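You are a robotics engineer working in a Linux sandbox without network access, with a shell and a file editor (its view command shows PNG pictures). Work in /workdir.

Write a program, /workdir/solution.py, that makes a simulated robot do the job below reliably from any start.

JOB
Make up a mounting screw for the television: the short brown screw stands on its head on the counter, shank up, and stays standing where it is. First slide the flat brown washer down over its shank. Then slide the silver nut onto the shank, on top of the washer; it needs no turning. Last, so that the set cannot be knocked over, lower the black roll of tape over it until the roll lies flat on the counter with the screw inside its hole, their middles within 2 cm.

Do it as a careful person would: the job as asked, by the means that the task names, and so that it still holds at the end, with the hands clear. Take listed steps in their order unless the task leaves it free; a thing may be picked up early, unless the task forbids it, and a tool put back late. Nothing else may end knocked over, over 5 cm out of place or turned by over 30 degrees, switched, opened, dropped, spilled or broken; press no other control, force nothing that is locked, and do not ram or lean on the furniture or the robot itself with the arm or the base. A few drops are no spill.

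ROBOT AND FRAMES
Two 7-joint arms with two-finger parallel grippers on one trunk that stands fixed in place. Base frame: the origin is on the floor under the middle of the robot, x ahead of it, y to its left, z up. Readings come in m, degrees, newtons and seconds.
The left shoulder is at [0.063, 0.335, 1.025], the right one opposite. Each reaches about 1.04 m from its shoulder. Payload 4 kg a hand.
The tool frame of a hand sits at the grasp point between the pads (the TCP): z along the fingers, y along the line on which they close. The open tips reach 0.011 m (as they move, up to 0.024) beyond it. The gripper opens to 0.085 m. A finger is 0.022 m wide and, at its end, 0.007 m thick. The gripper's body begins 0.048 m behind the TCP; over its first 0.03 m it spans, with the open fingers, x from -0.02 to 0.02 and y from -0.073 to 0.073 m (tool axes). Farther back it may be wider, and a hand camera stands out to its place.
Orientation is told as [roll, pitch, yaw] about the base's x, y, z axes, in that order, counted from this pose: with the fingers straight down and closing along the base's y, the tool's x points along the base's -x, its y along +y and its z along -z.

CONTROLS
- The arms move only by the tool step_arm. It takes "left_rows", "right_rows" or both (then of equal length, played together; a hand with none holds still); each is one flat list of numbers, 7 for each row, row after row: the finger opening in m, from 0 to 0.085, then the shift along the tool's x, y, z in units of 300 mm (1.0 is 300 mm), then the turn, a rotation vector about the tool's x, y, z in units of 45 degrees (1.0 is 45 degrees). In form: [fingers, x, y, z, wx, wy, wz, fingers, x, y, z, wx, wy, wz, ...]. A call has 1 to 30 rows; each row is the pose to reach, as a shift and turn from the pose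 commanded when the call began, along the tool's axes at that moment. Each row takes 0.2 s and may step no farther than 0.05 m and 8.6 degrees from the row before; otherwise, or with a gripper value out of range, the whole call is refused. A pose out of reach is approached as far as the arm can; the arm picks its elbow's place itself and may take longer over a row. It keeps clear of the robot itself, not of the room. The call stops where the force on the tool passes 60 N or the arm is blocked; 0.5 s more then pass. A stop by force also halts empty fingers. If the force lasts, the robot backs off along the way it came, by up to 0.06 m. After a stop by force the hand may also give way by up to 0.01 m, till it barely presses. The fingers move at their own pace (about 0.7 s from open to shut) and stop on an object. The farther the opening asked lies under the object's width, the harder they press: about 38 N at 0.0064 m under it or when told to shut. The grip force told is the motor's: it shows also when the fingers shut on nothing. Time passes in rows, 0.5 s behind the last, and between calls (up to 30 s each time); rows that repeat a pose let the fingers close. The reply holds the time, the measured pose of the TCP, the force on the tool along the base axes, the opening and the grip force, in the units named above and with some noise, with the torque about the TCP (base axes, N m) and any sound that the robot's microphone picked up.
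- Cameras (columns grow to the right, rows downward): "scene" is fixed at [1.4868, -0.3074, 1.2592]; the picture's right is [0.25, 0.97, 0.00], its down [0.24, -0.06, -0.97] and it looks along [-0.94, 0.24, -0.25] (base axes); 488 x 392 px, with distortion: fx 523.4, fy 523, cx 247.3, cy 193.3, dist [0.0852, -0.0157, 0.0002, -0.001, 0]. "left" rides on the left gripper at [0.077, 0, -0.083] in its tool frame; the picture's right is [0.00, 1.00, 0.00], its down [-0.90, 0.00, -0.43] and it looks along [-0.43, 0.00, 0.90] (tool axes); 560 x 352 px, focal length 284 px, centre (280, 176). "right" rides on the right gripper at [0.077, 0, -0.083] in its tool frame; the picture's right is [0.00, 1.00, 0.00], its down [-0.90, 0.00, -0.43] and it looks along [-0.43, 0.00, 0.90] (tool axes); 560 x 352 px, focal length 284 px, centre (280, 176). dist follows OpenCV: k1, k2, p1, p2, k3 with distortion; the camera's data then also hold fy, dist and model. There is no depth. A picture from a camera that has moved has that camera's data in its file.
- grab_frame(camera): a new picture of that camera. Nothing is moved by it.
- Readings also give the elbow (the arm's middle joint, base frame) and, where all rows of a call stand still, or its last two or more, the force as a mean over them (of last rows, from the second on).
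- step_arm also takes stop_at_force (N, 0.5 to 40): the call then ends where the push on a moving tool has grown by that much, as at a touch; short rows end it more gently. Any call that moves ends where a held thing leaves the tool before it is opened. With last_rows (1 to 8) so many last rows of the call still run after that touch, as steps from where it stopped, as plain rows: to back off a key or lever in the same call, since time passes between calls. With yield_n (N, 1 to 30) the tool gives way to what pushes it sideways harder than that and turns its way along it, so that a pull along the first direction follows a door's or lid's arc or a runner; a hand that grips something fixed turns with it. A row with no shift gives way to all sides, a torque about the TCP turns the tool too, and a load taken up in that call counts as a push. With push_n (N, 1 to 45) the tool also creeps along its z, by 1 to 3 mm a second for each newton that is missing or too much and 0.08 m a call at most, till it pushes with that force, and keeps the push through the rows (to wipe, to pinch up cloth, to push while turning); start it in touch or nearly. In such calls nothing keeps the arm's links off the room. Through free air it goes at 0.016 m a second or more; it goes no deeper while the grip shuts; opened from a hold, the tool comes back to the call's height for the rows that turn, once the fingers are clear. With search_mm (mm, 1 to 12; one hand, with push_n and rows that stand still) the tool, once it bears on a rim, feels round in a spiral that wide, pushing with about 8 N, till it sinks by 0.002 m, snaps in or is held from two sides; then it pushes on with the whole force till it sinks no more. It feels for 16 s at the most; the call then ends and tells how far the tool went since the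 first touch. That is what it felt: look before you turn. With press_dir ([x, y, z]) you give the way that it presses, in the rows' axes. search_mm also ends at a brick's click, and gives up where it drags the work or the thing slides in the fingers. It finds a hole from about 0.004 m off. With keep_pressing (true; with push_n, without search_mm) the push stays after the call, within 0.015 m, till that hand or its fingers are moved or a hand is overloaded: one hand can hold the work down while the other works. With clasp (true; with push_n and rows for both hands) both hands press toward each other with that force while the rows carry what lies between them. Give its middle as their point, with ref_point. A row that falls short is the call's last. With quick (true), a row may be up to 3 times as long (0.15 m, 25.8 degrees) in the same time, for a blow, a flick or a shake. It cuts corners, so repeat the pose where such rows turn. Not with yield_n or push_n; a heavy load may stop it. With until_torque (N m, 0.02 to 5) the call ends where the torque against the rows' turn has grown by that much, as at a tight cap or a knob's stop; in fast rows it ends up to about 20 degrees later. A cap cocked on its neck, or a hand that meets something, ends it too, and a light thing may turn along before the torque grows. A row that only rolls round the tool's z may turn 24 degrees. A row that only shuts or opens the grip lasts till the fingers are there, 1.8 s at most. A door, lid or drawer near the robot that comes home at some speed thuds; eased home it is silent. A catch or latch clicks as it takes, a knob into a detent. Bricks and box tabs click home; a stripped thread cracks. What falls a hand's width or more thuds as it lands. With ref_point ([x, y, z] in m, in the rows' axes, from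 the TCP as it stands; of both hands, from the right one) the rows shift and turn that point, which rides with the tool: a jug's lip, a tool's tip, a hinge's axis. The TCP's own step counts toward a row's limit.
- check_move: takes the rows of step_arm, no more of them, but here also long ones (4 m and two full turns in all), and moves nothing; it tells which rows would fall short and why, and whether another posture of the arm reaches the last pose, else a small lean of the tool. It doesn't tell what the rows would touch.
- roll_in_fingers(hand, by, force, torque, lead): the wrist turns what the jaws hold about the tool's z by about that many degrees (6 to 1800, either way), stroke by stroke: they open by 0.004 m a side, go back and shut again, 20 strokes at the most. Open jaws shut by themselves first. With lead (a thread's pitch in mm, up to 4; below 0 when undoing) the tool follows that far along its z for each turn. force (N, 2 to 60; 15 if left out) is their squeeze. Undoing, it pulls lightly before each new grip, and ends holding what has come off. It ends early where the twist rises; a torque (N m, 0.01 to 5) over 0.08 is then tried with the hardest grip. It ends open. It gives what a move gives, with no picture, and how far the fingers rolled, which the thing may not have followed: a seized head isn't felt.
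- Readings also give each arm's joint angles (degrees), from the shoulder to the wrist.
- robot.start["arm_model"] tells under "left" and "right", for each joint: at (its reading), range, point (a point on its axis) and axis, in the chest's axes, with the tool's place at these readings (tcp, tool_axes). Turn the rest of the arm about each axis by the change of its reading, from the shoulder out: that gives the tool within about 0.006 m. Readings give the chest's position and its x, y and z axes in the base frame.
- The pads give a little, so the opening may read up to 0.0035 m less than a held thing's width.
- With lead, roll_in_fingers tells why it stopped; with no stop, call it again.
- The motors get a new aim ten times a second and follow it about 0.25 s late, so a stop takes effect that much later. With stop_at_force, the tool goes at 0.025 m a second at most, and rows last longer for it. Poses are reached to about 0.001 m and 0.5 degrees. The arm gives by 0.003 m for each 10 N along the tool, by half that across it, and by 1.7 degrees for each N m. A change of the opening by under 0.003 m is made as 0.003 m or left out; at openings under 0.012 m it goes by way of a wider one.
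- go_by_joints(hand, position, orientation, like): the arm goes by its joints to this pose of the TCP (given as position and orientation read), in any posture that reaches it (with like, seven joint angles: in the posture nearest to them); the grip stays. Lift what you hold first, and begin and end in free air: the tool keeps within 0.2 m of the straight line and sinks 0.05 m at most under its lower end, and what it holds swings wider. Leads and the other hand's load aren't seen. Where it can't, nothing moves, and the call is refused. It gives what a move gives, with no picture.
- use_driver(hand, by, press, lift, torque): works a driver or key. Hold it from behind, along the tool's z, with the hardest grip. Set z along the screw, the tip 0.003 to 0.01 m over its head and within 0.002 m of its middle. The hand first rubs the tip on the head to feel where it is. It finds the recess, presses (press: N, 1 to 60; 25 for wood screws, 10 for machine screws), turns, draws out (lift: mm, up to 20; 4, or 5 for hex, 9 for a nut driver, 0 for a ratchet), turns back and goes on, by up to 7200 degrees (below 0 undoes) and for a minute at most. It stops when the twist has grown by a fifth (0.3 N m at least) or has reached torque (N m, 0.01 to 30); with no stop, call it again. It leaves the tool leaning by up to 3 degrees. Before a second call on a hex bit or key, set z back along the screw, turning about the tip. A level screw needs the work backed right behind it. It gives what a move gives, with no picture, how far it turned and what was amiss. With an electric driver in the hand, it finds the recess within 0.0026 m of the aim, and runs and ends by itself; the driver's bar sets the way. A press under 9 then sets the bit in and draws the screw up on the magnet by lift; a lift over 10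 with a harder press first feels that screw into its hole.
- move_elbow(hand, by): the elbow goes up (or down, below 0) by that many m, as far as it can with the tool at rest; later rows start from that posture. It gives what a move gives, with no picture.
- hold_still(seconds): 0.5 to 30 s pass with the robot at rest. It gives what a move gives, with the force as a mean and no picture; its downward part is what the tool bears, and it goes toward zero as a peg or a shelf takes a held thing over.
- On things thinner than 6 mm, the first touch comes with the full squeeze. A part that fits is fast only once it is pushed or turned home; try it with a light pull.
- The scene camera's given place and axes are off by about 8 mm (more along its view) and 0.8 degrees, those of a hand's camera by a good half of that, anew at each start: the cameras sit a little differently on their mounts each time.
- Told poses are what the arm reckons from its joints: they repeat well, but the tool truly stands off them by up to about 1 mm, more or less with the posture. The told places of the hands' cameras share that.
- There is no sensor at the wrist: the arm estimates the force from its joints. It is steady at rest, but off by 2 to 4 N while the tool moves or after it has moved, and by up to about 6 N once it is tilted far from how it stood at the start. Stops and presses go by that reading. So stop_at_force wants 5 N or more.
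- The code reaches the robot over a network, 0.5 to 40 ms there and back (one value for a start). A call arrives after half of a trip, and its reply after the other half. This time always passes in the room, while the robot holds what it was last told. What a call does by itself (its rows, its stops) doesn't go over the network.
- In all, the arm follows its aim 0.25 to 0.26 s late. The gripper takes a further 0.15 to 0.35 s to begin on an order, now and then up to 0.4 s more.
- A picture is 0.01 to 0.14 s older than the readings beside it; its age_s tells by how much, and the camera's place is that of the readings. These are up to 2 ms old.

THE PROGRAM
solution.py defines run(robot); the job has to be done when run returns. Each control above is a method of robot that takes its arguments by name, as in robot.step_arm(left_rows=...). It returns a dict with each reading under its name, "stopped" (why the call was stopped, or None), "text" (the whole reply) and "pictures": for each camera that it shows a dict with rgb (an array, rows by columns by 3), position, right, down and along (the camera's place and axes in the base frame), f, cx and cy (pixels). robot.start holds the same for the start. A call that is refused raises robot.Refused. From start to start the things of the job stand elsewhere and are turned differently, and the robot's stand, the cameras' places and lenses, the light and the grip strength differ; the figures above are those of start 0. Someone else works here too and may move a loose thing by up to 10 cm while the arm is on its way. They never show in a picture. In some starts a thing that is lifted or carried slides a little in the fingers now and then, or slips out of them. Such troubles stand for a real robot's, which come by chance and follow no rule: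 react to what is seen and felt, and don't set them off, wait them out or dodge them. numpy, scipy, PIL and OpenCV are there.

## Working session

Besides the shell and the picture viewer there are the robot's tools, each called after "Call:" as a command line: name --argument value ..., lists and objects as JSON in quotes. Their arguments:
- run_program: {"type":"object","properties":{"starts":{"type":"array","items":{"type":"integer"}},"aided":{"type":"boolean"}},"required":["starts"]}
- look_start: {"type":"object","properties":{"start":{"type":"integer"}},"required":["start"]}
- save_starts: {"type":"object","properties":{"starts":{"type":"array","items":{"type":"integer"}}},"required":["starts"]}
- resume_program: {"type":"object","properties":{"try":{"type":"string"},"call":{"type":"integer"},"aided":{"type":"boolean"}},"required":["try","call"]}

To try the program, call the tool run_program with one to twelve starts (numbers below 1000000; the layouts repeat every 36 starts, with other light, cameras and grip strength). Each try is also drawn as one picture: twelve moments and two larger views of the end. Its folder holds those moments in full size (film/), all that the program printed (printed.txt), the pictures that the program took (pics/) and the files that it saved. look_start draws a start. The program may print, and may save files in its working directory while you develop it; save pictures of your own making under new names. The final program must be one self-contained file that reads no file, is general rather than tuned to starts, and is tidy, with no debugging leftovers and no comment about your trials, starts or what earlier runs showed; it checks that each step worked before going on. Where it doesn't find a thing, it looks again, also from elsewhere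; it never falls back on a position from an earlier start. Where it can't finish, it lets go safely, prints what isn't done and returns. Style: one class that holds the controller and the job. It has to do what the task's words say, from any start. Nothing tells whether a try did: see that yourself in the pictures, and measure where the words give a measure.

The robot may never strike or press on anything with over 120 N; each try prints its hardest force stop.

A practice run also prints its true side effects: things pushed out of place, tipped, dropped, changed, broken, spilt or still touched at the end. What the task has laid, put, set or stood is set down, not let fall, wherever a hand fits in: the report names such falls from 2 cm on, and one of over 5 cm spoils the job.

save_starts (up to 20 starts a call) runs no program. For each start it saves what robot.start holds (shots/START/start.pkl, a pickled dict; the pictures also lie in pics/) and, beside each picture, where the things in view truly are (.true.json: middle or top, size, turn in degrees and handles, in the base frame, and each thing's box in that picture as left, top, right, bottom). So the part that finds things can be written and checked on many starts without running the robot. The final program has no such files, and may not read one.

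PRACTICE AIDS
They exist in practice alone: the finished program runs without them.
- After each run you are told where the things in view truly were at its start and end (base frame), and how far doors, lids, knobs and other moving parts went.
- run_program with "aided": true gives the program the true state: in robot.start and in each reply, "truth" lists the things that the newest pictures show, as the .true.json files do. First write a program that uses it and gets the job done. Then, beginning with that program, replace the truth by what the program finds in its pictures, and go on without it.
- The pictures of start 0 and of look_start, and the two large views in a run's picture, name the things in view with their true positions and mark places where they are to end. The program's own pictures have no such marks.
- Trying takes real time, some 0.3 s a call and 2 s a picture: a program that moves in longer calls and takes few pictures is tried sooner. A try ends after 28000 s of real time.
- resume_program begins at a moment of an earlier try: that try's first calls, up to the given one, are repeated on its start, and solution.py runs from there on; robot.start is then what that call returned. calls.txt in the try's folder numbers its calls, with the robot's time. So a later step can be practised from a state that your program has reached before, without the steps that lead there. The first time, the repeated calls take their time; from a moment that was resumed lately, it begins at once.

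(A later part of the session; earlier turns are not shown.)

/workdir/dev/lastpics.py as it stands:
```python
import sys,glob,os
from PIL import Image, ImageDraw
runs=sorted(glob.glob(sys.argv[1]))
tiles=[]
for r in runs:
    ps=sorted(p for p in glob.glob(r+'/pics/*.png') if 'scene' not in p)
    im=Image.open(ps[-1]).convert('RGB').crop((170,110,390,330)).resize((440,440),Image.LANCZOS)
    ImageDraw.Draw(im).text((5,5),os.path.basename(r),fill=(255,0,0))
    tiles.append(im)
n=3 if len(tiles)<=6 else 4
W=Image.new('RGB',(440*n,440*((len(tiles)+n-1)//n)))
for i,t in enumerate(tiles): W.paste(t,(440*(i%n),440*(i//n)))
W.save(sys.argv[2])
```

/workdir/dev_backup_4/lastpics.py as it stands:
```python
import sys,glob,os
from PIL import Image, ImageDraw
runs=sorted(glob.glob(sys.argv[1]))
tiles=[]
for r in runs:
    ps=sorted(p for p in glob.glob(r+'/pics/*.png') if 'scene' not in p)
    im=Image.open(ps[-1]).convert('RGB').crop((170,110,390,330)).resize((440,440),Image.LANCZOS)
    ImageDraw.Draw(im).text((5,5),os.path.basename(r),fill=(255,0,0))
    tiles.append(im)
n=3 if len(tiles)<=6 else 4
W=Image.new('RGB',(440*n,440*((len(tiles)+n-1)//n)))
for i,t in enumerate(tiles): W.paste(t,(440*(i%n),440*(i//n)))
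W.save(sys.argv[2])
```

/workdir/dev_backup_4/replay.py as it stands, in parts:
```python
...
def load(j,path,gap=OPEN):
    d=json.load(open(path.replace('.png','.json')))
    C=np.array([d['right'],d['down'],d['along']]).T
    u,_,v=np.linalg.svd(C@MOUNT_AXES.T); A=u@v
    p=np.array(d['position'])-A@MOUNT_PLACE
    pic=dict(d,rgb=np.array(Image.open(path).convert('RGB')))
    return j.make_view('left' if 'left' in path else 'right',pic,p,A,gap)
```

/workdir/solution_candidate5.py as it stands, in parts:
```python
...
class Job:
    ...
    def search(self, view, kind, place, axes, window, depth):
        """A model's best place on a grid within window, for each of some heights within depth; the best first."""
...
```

Call:
run_program --starts '[738429,304954,878651,426528,941617,818066,876387,772744,628853,37806,552859,918944]'

```text
start 738429: the program ran to its end; ended at 176 s after 124 calls; force stops 0; side effects: none; picture: runs/054_start738429/film.png
truly, at the start (base frame, m): tube washer middle [0.384, -0.056, 0.901], turned -30.0 degrees; tube screw middle [0.617, -0.233, 0.911], turned -90.0 degrees; nut middle [0.382, -0.347, 0.904], turned -39.0 degrees; insulating tape middle [0.81, -0.201, 0.909], turned 73.0 degrees; counter front strip top [0.51, -0.025, 0.9], turned -90.0 degrees; lid middle [0.59, -0.655, 1.11], turned -90.0 degrees; enamel mug middle [0.47, -0.655, 0.94], turned -180.0 degrees; water bottle middle [0.59, -0.655, 1.006], turned -90.0 degrees; stove kettle middle [0.495, -0.805, 1.012], turned 180.0 degrees; steel parts dish middle [0.75, -0.6, 0.921], turned -90.0 degrees
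truly, at the end (base frame, m): nut middle [0.619, -0.233, 0.913], turned -49.0 degrees; insulating tape middle [0.618, -0.232, 0.909], turned 73.0 degrees; counter front strip top [0.51, -0.025, 0.9], turned -90.0 degrees; enamel mug middle [0.47, -0.655, 0.94], turned -180.0 degrees; lid middle [0.59, -0.655, 1.11], turned -90.0 degrees; water bottle middle [0.59, -0.655, 1.006], turned -90.0 degrees
Done: washer and nut are on the screw, and the tape lies round it.

start 304954: the program ran to its end; ended at 557 s after 365 calls; force stops 0; side effects: none; picture: runs/054_start304954/film.png
truly, at the start (base frame, m): tube washer middle [0.655, 0.059, 0.901], turned -133.0 degrees; tube screw middle [0.553, 0.162, 0.911], turned -90.0 degrees; nut middle [0.661, 0.003, 0.904], turned -128.0 degrees; insulating tape middle [0.927, -0.12, 0.909], turned 28.0 degrees; counter front strip top [0.56, 0.025, 0.9], turned -90.0 degrees
truly, at the end (base frame, m): tube washer middle [0.554, 0.162, 0.908], turned -4.0 degrees; tube screw middle [0.554, 0.162, 0.911], turned -91.0 degrees; nut middle [0.554, 0.162, 0.913], turned -140.0 degrees; insulating tape middle [0.554, 0.162, 0.909], turned 60.0 degrees; counter front strip top [0.56, 0.025, 0.9], turned -90.0 degrees
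washer: it slipped out of the fingers
washer: it had to be laid flat
washer: it slipped out of the fingers
washer: it slipped out of the fingers
Done: washer and nut are on the screw, and the tape lies round it.

start 878651: the program ran to its end; ended at 225 s after 157 calls; force stops 0; side effects: none; picture: runs/054_start878651/film.png
truly, at the start (base frame, m): tube washer middle [0.487, -0.019, 0.901], turned -58.0 degrees; tube screw middle [0.498, -0.093, 0.911], turned -90.0 degrees; nut middle [0.566, 0.058, 0.904], turned 100.0 degrees; insulating tape middle [0.634, -0.212, 0.909], turned 154.0 degrees; counter front strip top [0.46, 0.075, 0.9], turned -90.0 degrees; enamel mug middle [0.42, -0.555, 0.94], turned 180.0 degrees; water bottle middle [0.54, -0.555, 1.006], turned -90.0 degrees; cross-head screwdriver middle [0.826, 0.33, 0.913], turned 16.0 degrees; black rag middle [0.854, 0.153, 0.91], its own corners [[0.698, 0.168, 0.903], [0.847, 0.005, 0.903], [1.013, 0.16, 0.901], [0.853, 0.204, 0.908]], 60% lying open
truly, at the end (base frame, m): tube washer middle [0.499, -0.092, 0.908], turned -79.0 degrees; tube screw middle [0.499, -0.092, 0.911], turned -90.0 degrees; nut middle [0.5, -0.091, 0.913], turned 89.0 degrees; insulating tape middle [0.499, -0.092, 0.909], turned 171.0 degrees; counter front strip top [0.46, 0.075, 0.9], turned -90.0 degrees
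washer: it is no longer where it was
Done: washer and nut are on the screw, and the tape lies round it.

start 426528: the program ran to its end; ended at 307 s after 202 calls; force stops 0; side effects: nut tipped; picture: runs/054_start426528/film.png
truly, at the start (base frame, m): tube washer middle [0.606, 0.117, 0.901], turned 55.0 degrees; tube screw middle [0.501, 0.189, 0.911], turned -90.0 degrees; nut middle [0.489, 0.061, 0.904], turned 131.0 degrees; insulating tape middle [0.743, -0.255, 0.909], turned -43.0 degrees; counter front strip top [0.56, 0.075, 0.9], turned -90.0 degrees
truly, at the end (base frame, m): tube washer middle [0.502, 0.188, 0.908], turned 58.0 degrees; tube screw middle [0.502, 0.188, 0.911], turned -90.0 degrees; nut middle [0.503, 0.189, 0.913], turned 162.0 degrees; insulating tape middle [0.502, 0.188, 0.909], turned 9.0 degrees; counter front strip top [0.56, 0.075, 0.9], turned -90.0 degrees; enamel mug middle [0.52, -0.555, 0.94], turned 180.0 degrees; lid middle [0.64, -0.555, 1.11], turned -90.0 degrees; kettle lid middle [0.528, -0.705, 1.037], turned 180.0 degrees; water bottle middle [0.64, -0.555, 1.006], turned -90.0 degrees; stove kettle middle [0.545, -0.705, 1.012], turned 180.0 degrees
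nut: it slipped out of the fingers
tape: it slipped out of the fingers
Done: washer and nut are on the screw, and the tape lies round it.

start 941617: the program ran to its end; ended at 280 s after 205 calls; force stops 0; side effects: none; picture: runs/054_start941617/film.png
truly, at the start (base frame, m): tube washer middle [0.457, -0.006, 0.901], turned 59.0 degrees; tube screw middle [0.451, 0.166, 0.911], turned -90.0 degrees; nut middle [0.596, 0.047, 0.904], turned 19.0 degrees; insulating tape middle [0.651, -0.06, 0.909], turned 27.0 degrees; counter front strip top [0.51, 0.025, 0.9], turned -90.0 degrees
truly, at the end (base frame, m): tube washer middle [0.451, 0.165, 0.908], turned 81.0 degrees; tube screw middle [0.451, 0.166, 0.911], turned -90.0 degrees; nut middle [0.451, 0.165, 0.913], turned 37.0 degrees; insulating tape middle [0.451, 0.166, 0.909], turned 67.0 degrees; counter front strip top [0.51, 0.025, 0.9], turned -90.0 degrees; enamel mug middle [0.47, -0.605, 0.94], turned 180.0 degrees; lid middle [0.59, -0.605, 1.11], turned -90.0 degrees; water bottle middle [0.59, -0.605, 1.006], turned -90.0 degrees; kettle lid middle [0.478, -0.755, 1.037], turned 180.0 degrees
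washer: it slipped out of the fingers
tape: it slipped out of the fingers
Done: washer and nut are on the screw, and the tape lies round it.

start 818066: the program ran to its end; ended at 238 s after 190 calls; force stops 0; side effects: nut tipped; picture: runs/054_start818066/film.png
truly, at the start (base frame, m): tube washer middle [0.411, 0.263, 0.901], turned 173.0 degrees; tube screw middle [0.481, 0.197, 0.911], turned -90.0 degrees; nut middle [0.444, -0.028, 0.904], turned -172.0 degrees; insulating tape middle [0.807, -0.236, 0.909], turned -132.0 degrees; counter front strip top [0.51, 0.025, 0.9], turned -90.0 degrees
truly, at the end (base frame, m): tube washer middle [0.482, 0.197, 0.908], turned 177.0 degrees; tube screw middle [0.482, 0.197, 0.911], turned -90.0 degrees; nut middle [0.482, 0.197, 0.913], turned -18.0 degrees; insulating tape middle [0.482, 0.196, 0.909], turned -87.0 degrees; counter front strip top [0.51, 0.025, 0.9], turned -90.0 degrees
nut: it is no longer where it was
nut: it slipped out of the fingers
Done: washer and nut are on the screw, and the tape lies round it.

start 876387: the program ran to its end; ended at 176 s after 130 calls; force stops 0; side effects: none; picture: runs/054_start876387/film.png
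truly, at the start (base frame, m): tube washer middle [0.475, 0.081, 0.901], turned -25.0 degrees; tube screw middle [0.523, -0.134, 0.911], turned -90.0 degrees; nut middle [0.584, -0.184, 0.904], turned -19.0 degrees; insulating tape middle [0.744, -0.365, 0.909], turned -94.0 degrees; counter front strip top [0.51, -0.025, 0.9], turned -90.0 degrees; lid middle [0.59, -0.655, 1.11], turned -90.0 degrees; enamel mug middle [0.47, -0.655, 0.94], turned 180.0 degrees; cross-head screwdriver middle [0.876, 0.23, 0.913], turned 16.0 degrees; water bottle middle [0.59, -0.655, 1.006], turned -90.0 degrees; black rag middle [0.904, 0.053, 0.91], its own corners [[0.748, 0.068, 0.903], [0.897, -0.096, 0.903], [1.063, 0.06, 0.901], [0.903, 0.104, 0.908]], 60% lying open; flat screwdriver middle [0.827, 0.337, 0.912], turned 32.0 degrees
truly, at the end (base frame, m): nut middle [0.525, -0.133, 0.913], turned -35.0 degrees; insulating tape middle [0.525, -0.133, 0.909], turned -73.0 degrees; counter front strip top [0.51, -0.025, 0.9], turned -90.0 degrees; lid middle [0.59, -0.655, 1.11], turned -90.0 degrees; water bottle middle [0.59, -0.655, 1.006], turned -90.0 degrees
Done: washer and nut are on the screw, and the tape lies round it.

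start 772744: the program ran to its end; ended at 208 s after 156 calls; force stops 0; side effects: none; picture: runs/054_start772744/film.png
truly, at the start (base frame, m): tube washer middle [0.433, -0.05, 0.901], turned -10.0 degrees; tube screw middle [0.439, 0.056, 0.911], turned -90.0 degrees; nut middle [0.521, 0.092, 0.904], turned -73.0 degrees; insulating tape middle [0.723, -0.358, 0.909], turned 116.0 degrees; counter front strip top [0.51, 0.025, 0.9], turned -90.0 degrees; lid middle [0.59, -0.605, 1.11], turned -90.0 degrees; enamel mug middle [0.47, -0.605, 0.94], turned 180.0 degrees; water bottle middle [0.59, -0.605, 1.006], turned -90.0 degrees; steel parts dish middle [0.75, -0.55, 0.921], turned -90.0 degrees
truly, at the end (base frame, m): tube washer middle [0.44, 0.056, 0.908], turned 9.0 degrees; tube screw middle [0.44, 0.056, 0.911], turned -90.0 degrees; nut middle [0.441, 0.056, 0.913], turned -96.0 degrees; insulating tape middle [0.44, 0.055, 0.909], turned 163.0 degrees; counter front strip top [0.51, 0.025, 0.9], turned -90.0 degrees; enamel mug middle [0.47, -0.605, 0.94], turned 180.0 degrees; lid middle [0.59, -0.605, 1.11], turned -90.0 degrees; water bottle middle [0.59, -0.605, 1.006], turned -90.0 degrees; kettle lid middle [0.478, -0.755, 1.037], turned 180.0 degrees
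washer: it is no longer where it was
Done: washer and nut are on the screw, and the tape lies round it.

start 628853: the program ran to its end; ended at 194 s after 146 calls; force stops 0; side effects: none; picture: runs/054_start628853/film.png
truly, at the start (base frame, m): tube washer middle [0.525, 0.129, 0.901], turned 63.0 degrees; tube screw middle [0.415, -0.045, 0.911], turned -90.0 degrees; nut middle [0.42, -0.305, 0.904], turned -41.0 degrees; insulating tape middle [0.672, -0.377, 0.909], turned -7.0 degrees; counter front strip top [0.46, -0.025, 0.9], turned -90.0 degrees; cross-head screwdriver middle [0.826, 0.23, 0.913], turned 16.0 degrees; black rag middle [0.854, 0.053, 0.91], its own corners [[0.698, 0.068, 0.903], [0.847, -0.095, 0.903], [1.013, 0.06, 0.901], [0.853, 0.104, 0.908]], 60% lying open; flat screwdriver middle [0.777, 0.337, 0.912], turned 32.0 degrees; lid middle [0.54, -0.655, 1.11], turned -90.0 degrees; enamel mug middle [0.42, -0.655, 0.94], turned 180.0 degrees; water bottle middle [0.54, -0.655, 1.006], turned -90.0 degrees
truly, at the end (base frame, m): tube washer middle [0.415, -0.045, 0.908], turned 28.0 degrees; tube screw middle [0.415, -0.045, 0.911], turned -90.0 degrees; nut middle [0.415, -0.046, 0.913], turned -21.0 degrees; insulating tape middle [0.415, -0.046, 0.909], turned 37.0 degrees; counter front strip top [0.46, -0.025, 0.9], turned -90.0 degrees; lid middle [0.54, -0.655, 1.11], turned -90.0 degrees; enamel mug middle [0.42, -0.655, 0.94], turned 180.0 degrees; water bottle middle [0.54, -0.655, 1.006], turned -90.0 degrees
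Done: washer and nut are on the screw, and the tape lies round it.

start 37806: the program ran to its end; ended at 218 s after 159 calls; force stops 0; side effects: none; picture: runs/054_start37806/film.png
truly, at the start (base frame, m): tube washer middle [0.596, 0.294, 0.901], turned -129.0 degrees; tube screw middle [0.421, 0.176, 0.911], turned -90.0 degrees; nut middle [0.398, -0.343, 0.904], turned 74.0 degrees; insulating tape middle [0.872, -0.122, 0.909], turned -163.0 degrees; counter front strip top [0.51, 0.025, 0.9], turned -90.0 degrees; lid middle [0.59, -0.605, 1.11], turned -90.0 degrees
truly, at the end (base frame, m): tube washer middle [0.422, 0.176, 0.908], turned -158.0 degrees; tube screw middle [0.422, 0.176, 0.911], turned -89.0 degrees; nut middle [0.422, 0.176, 0.913], turned 115.0 degrees; insulating tape middle [0.422, 0.176, 0.909], turned -123.0 degrees; counter front strip top [0.51, 0.025, 0.9], turned -90.0 degrees; enamel mug middle [0.47, -0.605, 0.94], turned -180.0 degrees; lid middle [0.59, -0.605, 1.11], turned -90.0 degrees; water bottle middle [0.59, -0.605, 1.006], turned -90.0 degrees; kettle lid middle [0.478, -0.755, 1.037], turned 180.0 degrees
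Done: washer and nut are on the screw, and the tape lies round it.

start 552859: the program ran to its end; ended at 153 s after 113 calls; force stops 0; side effects: none; picture: runs/054_start552859/film.png
truly, at the start (base frame, m): tube washer middle [0.409, -0.074, 0.901], turned -69.0 degrees; tube screw middle [0.505, -0.042, 0.911], turned -90.0 degrees; nut middle [0.598, -0.124, 0.904], turned 146.0 degrees; insulating tape middle [0.823, -0.313, 0.909], turned 34.0 degrees; counter front strip top [0.51, -0.025, 0.9], turned -90.0 degrees
truly, at the end (base frame, m): tube washer middle [0.506, -0.041, 0.908], turned -72.0 degrees; tube screw middle [0.506, -0.041, 0.911], turned -91.0 degrees; insulating tape middle [0.506, -0.04, 0.909], turned 66.0 degrees; counter front strip top [0.51, -0.025, 0.9], turned -90.0 degrees; enamel mug middle [0.47, -0.655, 0.94], turned 180.0 degrees; lid middle [0.59, -0.655, 1.11], turned -90.0 degrees; water bottle middle [0.59, -0.655, 1.006], turned -90.0 degrees
Done: washer and nut are on the screw, and the tape lies round it.

start 918944: the program ran to its end; ended at 208 s after 155 calls; force stops 0; side effects: none; picture: runs/054_start918944/film.png
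truly, at the start (base frame, m): tube washer middle [0.563, 0.309, 0.901], turned 15.0 degrees; tube screw middle [0.531, -0.06, 0.911], turned -90.0 degrees; nut middle [0.367, -0.145, 0.904], turned -5.0 degrees; insulating tape middle [0.713, -0.236, 0.909], turned 118.0 degrees; counter front strip top [0.46, 0.075, 0.9], turned -90.0 degrees
truly, at the end (base frame, m): tube washer middle [0.532, -0.061, 0.908], turned -28.0 degrees; tube screw middle [0.532, -0.061, 0.911], turned -90.0 degrees; nut middle [0.532, -0.061, 0.913], turned 20.0 degrees; insulating tape middle [0.532, -0.061, 0.909], turned 139.0 degrees; counter front strip top [0.46, 0.075, 0.9], turned -90.0 degrees; lid middle [0.54, -0.555, 1.11], turned -90.0 degrees; enamel mug middle [0.42, -0.555, 0.94], turned 180.0 degrees; water bottle middle [0.54, -0.555, 1.006], turned -90.0 degrees; stove kettle middle [0.445, -0.705, 1.012], turned 180.0 degrees
Done: washer and nut are on the screw, and the tape lies round it.
```

```bash
cd /workdir; python3 dev/lastpics.py 'runs/054_*' /tmp/x.png; cat > dev/nutslips.py <<'EOF'
import glob,re
for f in sorted(glob.glob('runs/*/log.txt')):
    L=open(f).read().split('\n')
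    for i,l in enumerate(L):
        if '*** nut: it slipped' in l:
            prev=[x for x in L[max(0,i-12):i] if ' fit ' not in x]
            ctx=[x.split()[1] for x in prev if len(x.split())>1][-3:]
            before=[re.search(r"'nut': \((.*?\]), (\d+)\)",x) for x in L[:i]]; before=[m for m in before if m]
            after=[re.search(r"'nut': \((.*?\]), (\d+)\)",x) for x in L[i:]]; after=[m for m in after if m]
            mv=re.search(r'move \[(.*?)\]',prev[-1]); row=re.search(r'row (\d+)',prev[-1])
            print(f.split('/')[1],ctx,mv and ' '.join(mv[1].split()),'row',row and row[1],'|',before[-1].groups() if before else None,'->',after[0].groups() if after else None)
EOF
python3 dev/nutslips.py
```

```text
018_start13 ['thread', 'take_aim', 'move'] -20.29 -286.25 0.4 row 8 | ('[0.468, -0.357, 0.904]', '0') -> ('[0.477, -0.133, 0.904]', '0')
018_start17 ['PIC', 'held', 'move'] -0.5 -0. 0.1 row 3 | ('[0.429, -0.174, 0.904]', '0') -> ('[0.436, -0.176, 0.904]', '180')
018_start17 ['thread', 'take_aim', 'move'] 0.35 -1.02 -0.6 row 2 | ('[0.435, -0.176, 0.904]', '180') -> ('[0.49, -0.212, 0.904]', '180')
023_start0 ['PIC', 'held', 'move'] -0.3 -0.3 0.6 row 3 | ('[0.489, 0.061, 0.904]', '0') -> ('[0.472, 0.041, 0.908]', '90')
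023_start10 ['thread', 'take_aim', 'move'] 3.6 -47.75 0.7 row 7 | ('[0.436, -0.147, 0.904]', '0') -> ('[0.428, 0.093, 0.904]', '0')
024_start0 ['PIC', 'held', 'move'] 0.3 -0.2 0.2 row 3 | ('[0.489, 0.061, 0.904]', '0') -> ('[0.481, 0.0, 0.904]', '180')
024_start0 ['PIC', 'held', 'move'] -0.1 0.2 0.5 row 3 | ('[0.481, 0.0, 0.904]', '180') -> ('[0.482, 0.001, 0.904]', '180')
024_start13 ['thread', 'take_aim', 'move'] -9.5 -134.82 0. row 12 | ('[0.468, -0.357, 0.904]', '0') -> ('[0.5, -0.007, 0.904]', '0')
024_start8 ['thread', 'take_aim', 'move'] 0.58 1.21 -0.2 row 5 | ('[0.367, -0.145, 0.904]', '0') -> ('[0.474, -0.013, 0.904]', '0')
026_start101 ['thread', 'take_aim', 'move'] 11.73 -122.21 -1. row 9 | ('[0.53, -0.249, 0.904]', '0') -> ('[0.499, 0.002, 0.904]', '0')
026_start103 ['thread', 'take_aim', 'move'] 96.02 -365.9 -1.8 row 4 | ('[0.639, -0.241, 0.904]', '0') -> ('[0.638, -0.229, 0.904]', '180')
026_start103 ['thread', 'take_aim', 'move'] 57.4 -214.35 0. row 8 | ('[0.638, -0.229, 0.904]', '180') -> ('[0.59, -0.049, 0.908]', '90')
030_start120 ['thread', 'take_aim', 'move'] -18.71 -42.53 0. row 9 | ('[0.479, -0.198, 0.904]', '0') -> ('[0.555, 0.024, 0.904]', '180')
032_start137 ['PIC', 'held', 'move'] 0.34 -0.17 -0.2 row None | ('[0.476, 0.22, 0.904]', '180') -> ('[0.486, 0.252, 0.904]', '0')
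032_start137 ['PIC', 'held', 'move'] 0.5 -0.1 -0.1 row 3 | ('[0.486, 0.253, 0.904]', '0') -> ('[0.481, 0.239, 0.904]', '180')
032_start137 ['PIC', 'held', 'move'] -0.14 0.15 0. row 3 | ('[0.481, 0.239, 0.904]', '180') -> ('[0.499, 0.261, 0.908]', '90')
032_start140 ['PIC', 'held', 'move'] 0.3 -0.3 0.5 row 3 | ('[0.454, 0.153, 0.904]', '0') -> ('[0.453, 0.153, 0.904]', '0')
036_start150 ['PIC', 'held', 'move'] 0.2 0.4 -0.2 row 3 | ('[0.398, -0.344, 0.904]', '0') -> ('[0.401, -0.349, 0.904]', '180')
038_start153 ['thread', 'take_aim', 'move'] -0.32 0.14 0.1 row 4 | ('[0.537, 0.076, 0.904]', '0') -> ('[0.453, 0.106, 0.904]', '0')
038_start153 ['thread', 'take_aim', 'move'] -0.08 0.2 0. row 1 | ('[0.453, 0.106, 0.904]', '0') -> ('[0.47, 0.124, 0.904]', '180')
039_start149 ['thread', 'take_aim', 'move'] 8.49 -94.82 -0.6 row 5 | ('[0.42, -0.305, 0.904]', '0') -> ('[0.416, -0.218, 0.904]', '0')
045_start220 ['PIC', 'held', 'move'] -0.5 -0.1 0.3 row 3 | ('[0.521, 0.092, 0.904]', '0') -> ('[0.474, 0.072, 0.904]', '0')
045_start241 ['thread', 'take_aim', 'move'] 1.23 -11.09 0.1 row 5 | ('[0.57, 0.059, 0.904]', '0') -> ('[0.539, 0.148, 0.908]', '90')
```

View /tmp/x.png

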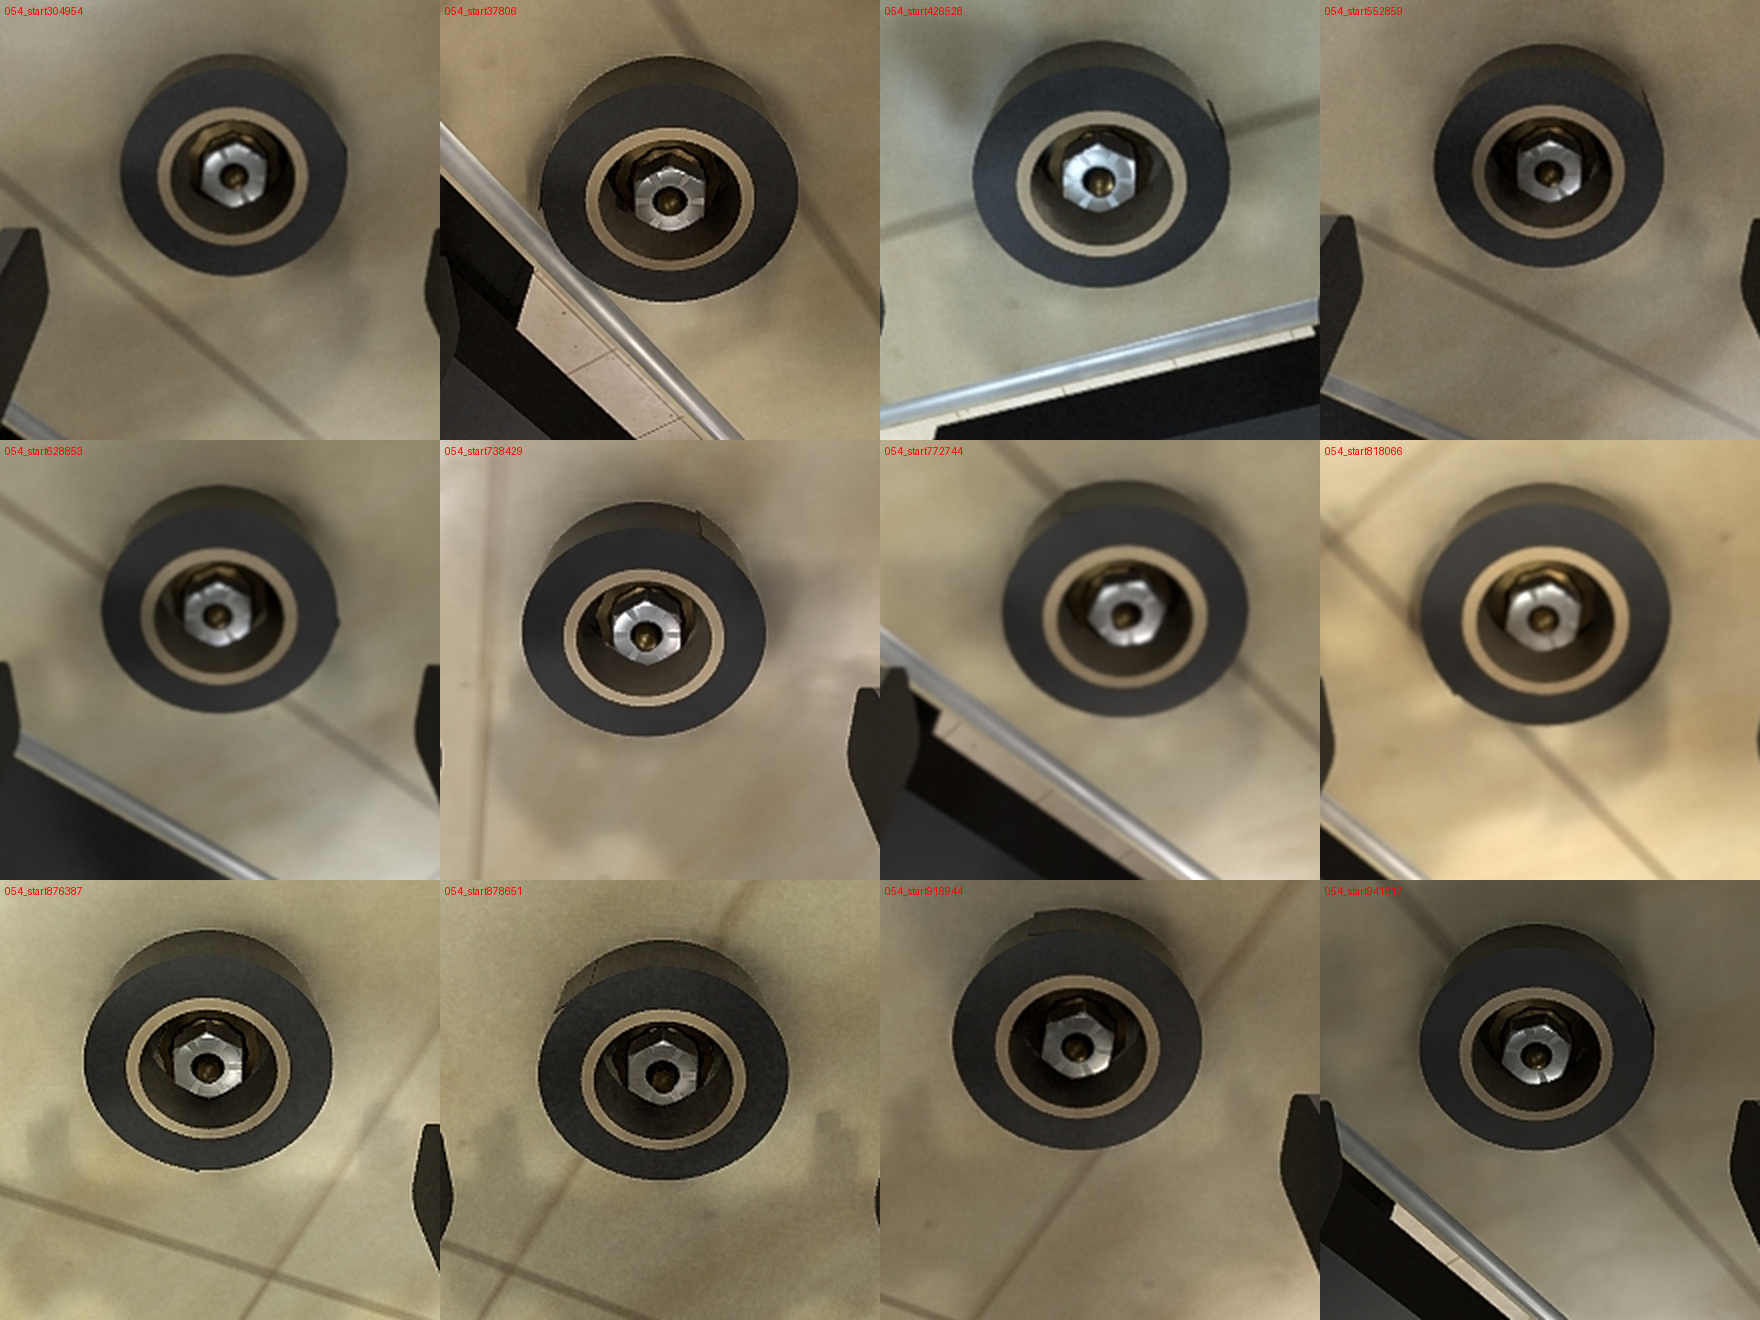

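```bash
cd /workdir; ls dev; cat dev/replay.py | head -40; python3 - <<'EOF'
import pickle
v=pickle.load(open('runs/036_start150/frames.pkl','rb'))
print(v[0].keys())
for x in v:
    for t in x['truth']:
        if t['name']=='nut' and 'pick' in x['tag']: print(x['tag'],t); break
EOF
```

```text
arm.py
arm_old.py
ba1.py
base.py
debug.py
e1.py
e2.py
e3.py
e4.py
e5.py
e6.py
e7.py
endtruth.py
exp1.py
exp10.py
exp2.py
exp3.py
exp4.py
exp5.py
exp6.py
exp7.py
exp8.py
floors.py
head.py
heldnut.pkl
job.py
lastpics.py
nutslips.py
pl.py
reach.py
rect.py
replay.py
scores.py
seat_scores.py
slides.py
t_alpha.py
t_ba.py
t_close.py
t_detect.py
t_edge.py
t_fallen.py
t_fallen2.py
t_far.py
t_flip.py
t_flip2.py
t_flip3.py
t_flip4.py
t_held.py
t_held2.py
t_held3.py
t_hints.py
t_moves.py
t_nudge.py
t_nut.py
t_odd.py
t_odd2.py
t_rad.py
t_reach.py
t_seat.py
t_set.py
t_show.py
t_side.py
t_stand.py
t_uncal.py
t_veto.py
t_veto2.py
t_veto3.py
t_yaw.py
vision.py
vision_old.py
vlib.py
import json,sys,numpy as np
from PIL import Image
sys.path.insert(0,'/workdir')
import solution as S
from solution import *
class R: pass
def job():
    r=R(); r.start={h+k:v for h in ('left','right') for k,v in (('_position',[0,0,0]),('_orientation',[0,0,0]))}
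    return Job(r)
def load(j,path,gap=OPEN):
    d=json.load(open(path.replace('.png','.json')))
    C=np.array([d['right'],d['down'],d['along']]).T
    u,_,v=np.linalg.svd(C@MOUNT_AXES.T); A=u@v
    p=np.array(d['position'])-A@MOUNT_PLACE
    pic=dict(d,rgb=np.array(Image.open(path).convert('RGB')))
    return j.make_view('left' if 'left' in path else 'right',pic,p,A,gap)
dict_keys(['position', 'right', 'down', 'along', 'f', 'cx', 'cy', 'age_s', 'rgb', 'p', 'R', 'hand', 'width', 'truth', 'tag', 'mount', 'held', 't'])
pick {'name': 'nut', 'centre': [0.398, -0.343, 0.904], 'size': [0.019, 0.016, 0.008], 'yaw': 74.0, 'tilt': 0, 'foot_top_z': [0.9, 0.908]}
pick {'name': 'nut', 'centre': [0.398, -0.343, 0.904], 'size': [0.019, 0.016, 0.008], 'yaw': 74.0, 'tilt': 0, 'foot_top_z': [0.9, 0.908]}
pick {'name': 'nut', 'centre': [0.398, -0.343, 0.904], 'size': [0.019, 0.016, 0.008], 'yaw': 74.0, 'tilt': 0, 'foot_top_z': [0.9, 0.908]}
pick {'name': 'nut', 'centre': [0.398, -0.343, 0.904], 'size': [0.019, 0.016, 0.008], 'yaw': 74.0, 'tilt': 0, 'foot_top_z': [0.9, 0.908]}
pick {'name': 'nut', 'centre': [0.398, -0.343, 0.904], 'size': [0.019, 0.016, 0.008], 'yaw': 74.0, 'tilt': 0, 'foot_top_z': [0.9, 0.908]}
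pick {'name': 'nut', 'centre': [0.398, -0.343, 0.904], 'size': [0.019, 0.016, 0.008], 'yaw': 74.0, 'tilt': 0, 'foot_top_z': [0.9, 0.908]}
pick {'name': 'nut', 'centre': [0.398, -0.343, 0.904], 'size': [0.019, 0.016, 0.008], 'yaw': 74.0, 'tilt': 0, 'foot_top_z': [0.9, 0.908]}
pick {'name': 'nut', 'centre': [0.398, -0.343, 0.904], 'size': [0.019, 0.016, 0.008], 'yaw': 74.0, 'tilt': 0, 'foot_top_z': [0.9, 0.908]}
pick {'name': 'nut', 'centre': [0.398, -0.343, 0.904], 'size': [0.019, 0.016, 0.008], 'yaw': 74.0, 'tilt': 0, 'foot_top_z': [0.9, 0.908]}
pick {'name': 'nut', 'centre': [0.398, -0.343, 0.904], 'size': [0.019, 0.016, 0.008], 'yaw': 74.0, 'tilt': 0, 'foot_top_z': [0.9, 0.908]}
pick {'name': 'nut', 'centre': [0.398, -0.343, 0.904], 'size': [0.019, 0.016, 0.008], 'yaw': 74.0, 'tilt': 0, 'foot_top_z': [0.9, 0.908]}
pick {'name': 'nut', 'centre': [0.398, -0.343, 0.904], 'size': [0.019, 0.016, 0.008], 'yaw': 74.0, 'tilt': 0, 'foot_top_z': [0.9, 0.908]}
pick {'name': 'nut', 'centre': [0.398, -0.343, 0.904], 'size': [0.019, 0.016, 0.008], 'yaw': 74.0, 'tilt': 0, 'foot_top_z': [0.9, 0.908]}
pick {'name': 'nut', 'centre': [0.398, -0.343, 0.904], 'size': [0.019, 0.016, 0.008], 'yaw': 74.0, 'tilt': 0, 'foot_top_z': [0.9, 0.908]}
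pick {'name': 'nut', 'centre': [0.398, -0.343, 0.904], 'size': [0.019, 0.016, 0.008], 'yaw': 74.0, 'tilt': 0, 'foot_top_z': [0.9, 0.908]}
pick {'name': 'nut', 'centre': [0.398, -0.344, 0.904], 'size': [0.019, 0.016, 0.008], 'yaw': 75.0, 'tilt': 0, 'foot_top_z': [0.9, 0.908]}
pick {'name': 'nut', 'centre': [0.401, -0.349, 0.904], 'size': [0.019, 0.016, 0.008], 'yaw': 79.0, 'tilt': 180, 'foot_top_z': [0.9, 0.908]}
pick {'name': 'nut', 'centre': [0.401, -0.349, 0.904], 'size': [0.019, 0.016, 0.008], 'yaw': 79.0, 'tilt': 180, 'foot_top_z': [0.9, 0.908]}
pick {'name': 'nut', 'centre': [0.423, 0.176, 0.913], 'size': [0.019, 0.016, 0.008], 'yaw': 116.0, 'tilt': 180, 'foot_top_z': [0.909, 0.917]}
pick {'name': 'nut', 'centre': [0.423, 0.176, 0.913], 'size': [0.019, 0.016, 0.008], 'yaw': 116.0, 'tilt': 180, 'foot_top_z': [0.909, 0.917]}
```

```bash
cd /workdir; for f in dev/t_flip2.py dev/t_flip3.py dev/t_flip4.py; do echo "## $f"; cat $f; done
```

```text
## dev/t_flip2.py
exec(open('/workdir/dev/vlib.py').read())
import os
v=V(); T=[]
for pat in ('runs/024_start0','runs/018_start17','runs/023_start11'):
  row=[]
  for f in load(pat):
    if 'nut' not in f['T']: continue
    t=f['T']['nut']
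    if f['tag'].endswith('pick') and .02<f['width']<.03 and t['centre'][2]<.905:
        w=v.view(f); v.mount[f['hand']]=f['mount']
        r=v.fit(w,'nut',np.r_[t['centre'][:2],.9])
        c=draw(v,r,s=5,r=28,text=f"{f['id']} tilt {t['tilt']}",dots=False); row.append(c)
  T.append(np.hstack((row+[np.zeros_like(row[0])]*5)[:5]))
cv2.imwrite('view/a.png',np.vstack(T))
## dev/t_flip3.py
exec(open('/workdir/dev/vlib.py').read())
import os
v=V(); out=[]
for d in sorted(glob.glob('runs/0[123]*_start*')):
    if not os.path.exists(d+'/frames.pkl') or int(d[5:8])<17: continue
    try: F=list(load(d))
    except Exception as e: continue
    if not any('nut' in f['T'] and f['T']['nut'].get('tilt')==180 for f in F): continue
    for f in F:
        if 'nut' not in f['T'] or 'mount' not in f: continue
        t=f['T']['nut']
        if t['tilt'] not in (0,180,179,1) or t['centre'][2]>.905: continue
        v.mount[f['hand']]=f['mount']; w=v.view(f)
        c=np.r_[t['centre'][:2],.9]; dist=np.linalg.norm(v.camera(w)[0]-c)
        if dist>.19: continue
        r=v.fit(w,'nut',c)
        if r.score<.6: continue
        yaw=v.flats(r)
        g=np.linspace(-11,11,176)*MM
        P=r.place+np.stack(np.broadcast_arrays(g[:,None],g[None,:],7.9*MM),-1)@v.turn('z',yaw).T
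        im=v.sample(f['rgb'].astype(np.float32),v.project(w,P))
        out.append((d[5:],f['id'],t['tilt'],round(dist,3),im,yaw,t))
pickle.dump(out,open('/tmp/flip3.pkl','wb'))
from collections import Counter
print(Counter((o[0],o[2]) for o in out))
print(out[0][-1])
## dev/t_flip4.py
import sys,glob,pickle; sys.path.insert(0,'/workdir/dev')
from replay import *
import cv2
j=job(); acc={0:[],180:[]}
for d in sorted(glob.glob('/workdir/runs/0[2-4]*/frames.pkl')):
    try: F=pickle.load(open(d,'rb'))
    except Exception: continue
    if not F or 'mount' not in F[0]: continue
    T=None
    for f in F:
        t=[t for t in f['truth'] if t['name']=='nut']
        if not t or not np.any(f['mount']) or f['held']: continue
        t=t[0]
        if t.get('tilt') not in (0,180) or t['centre'][2]>.905 or not ('inspect' in f['tag'] or f['tag'].endswith('pick')): continue
        j.mount[f['hand']]=f['mount']; j.calibrated={f['hand']}
        v=j.make_view(f['hand'],f,f['p'],f['R'],f['width']); c=np.r_[t['centre'][:2],COUNTER]
        foot=f['p']+f['R'][:,2]*(COUNTER-f['p'][2])/f['R'][2,2]
        if j.apart(foot,c)>.025: continue
        g=j.fit(v,'nut',c,window=2*MM)
        if g.score<.7: continue
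        a=j.flats(g); R=j.turn('z',a)
        s=np.linspace(-11,11,176)*MM
        grid=np.stack(np.broadcast_arrays(s[None,:],-s[:,None],8*MM),-1)@R.T+g.place
        im=j.sample(f['rgb'].astype(np.float32),j.project(v,grid)).mean(-1)
        im=np.log(im+15); im-=cv2.GaussianBlur(im,(0,0),8)
        acc[t['tilt']].append((im,d,t))
print({k:len(v) for k,v in acc.items()}, acc[180][0][2])
def sym(im): return np.mean([cv2.warpAffine(im,cv2.getRotationMatrix2D((87.5,87.5),60*k,1),(176,176)) for k in range(6)],0)
M={k:sym(np.mean([x[0] for x in v],0)) for k,v in acc.items()}
tiles=[M[0],M[180],4*(M[0]-M[180]),4*(M[0]-M[0][::-1]),4*(M[180]-M[180][::-1])]
Image.fromarray(np.clip(128+400*cv2.resize(np.hstack(tiles),None,fx=2,fy=2),0,255).astype(np.uint8)).save('/tmp/flip4.png')
pickle.dump(acc,open('/tmp/flip4.pkl','wb'))
```

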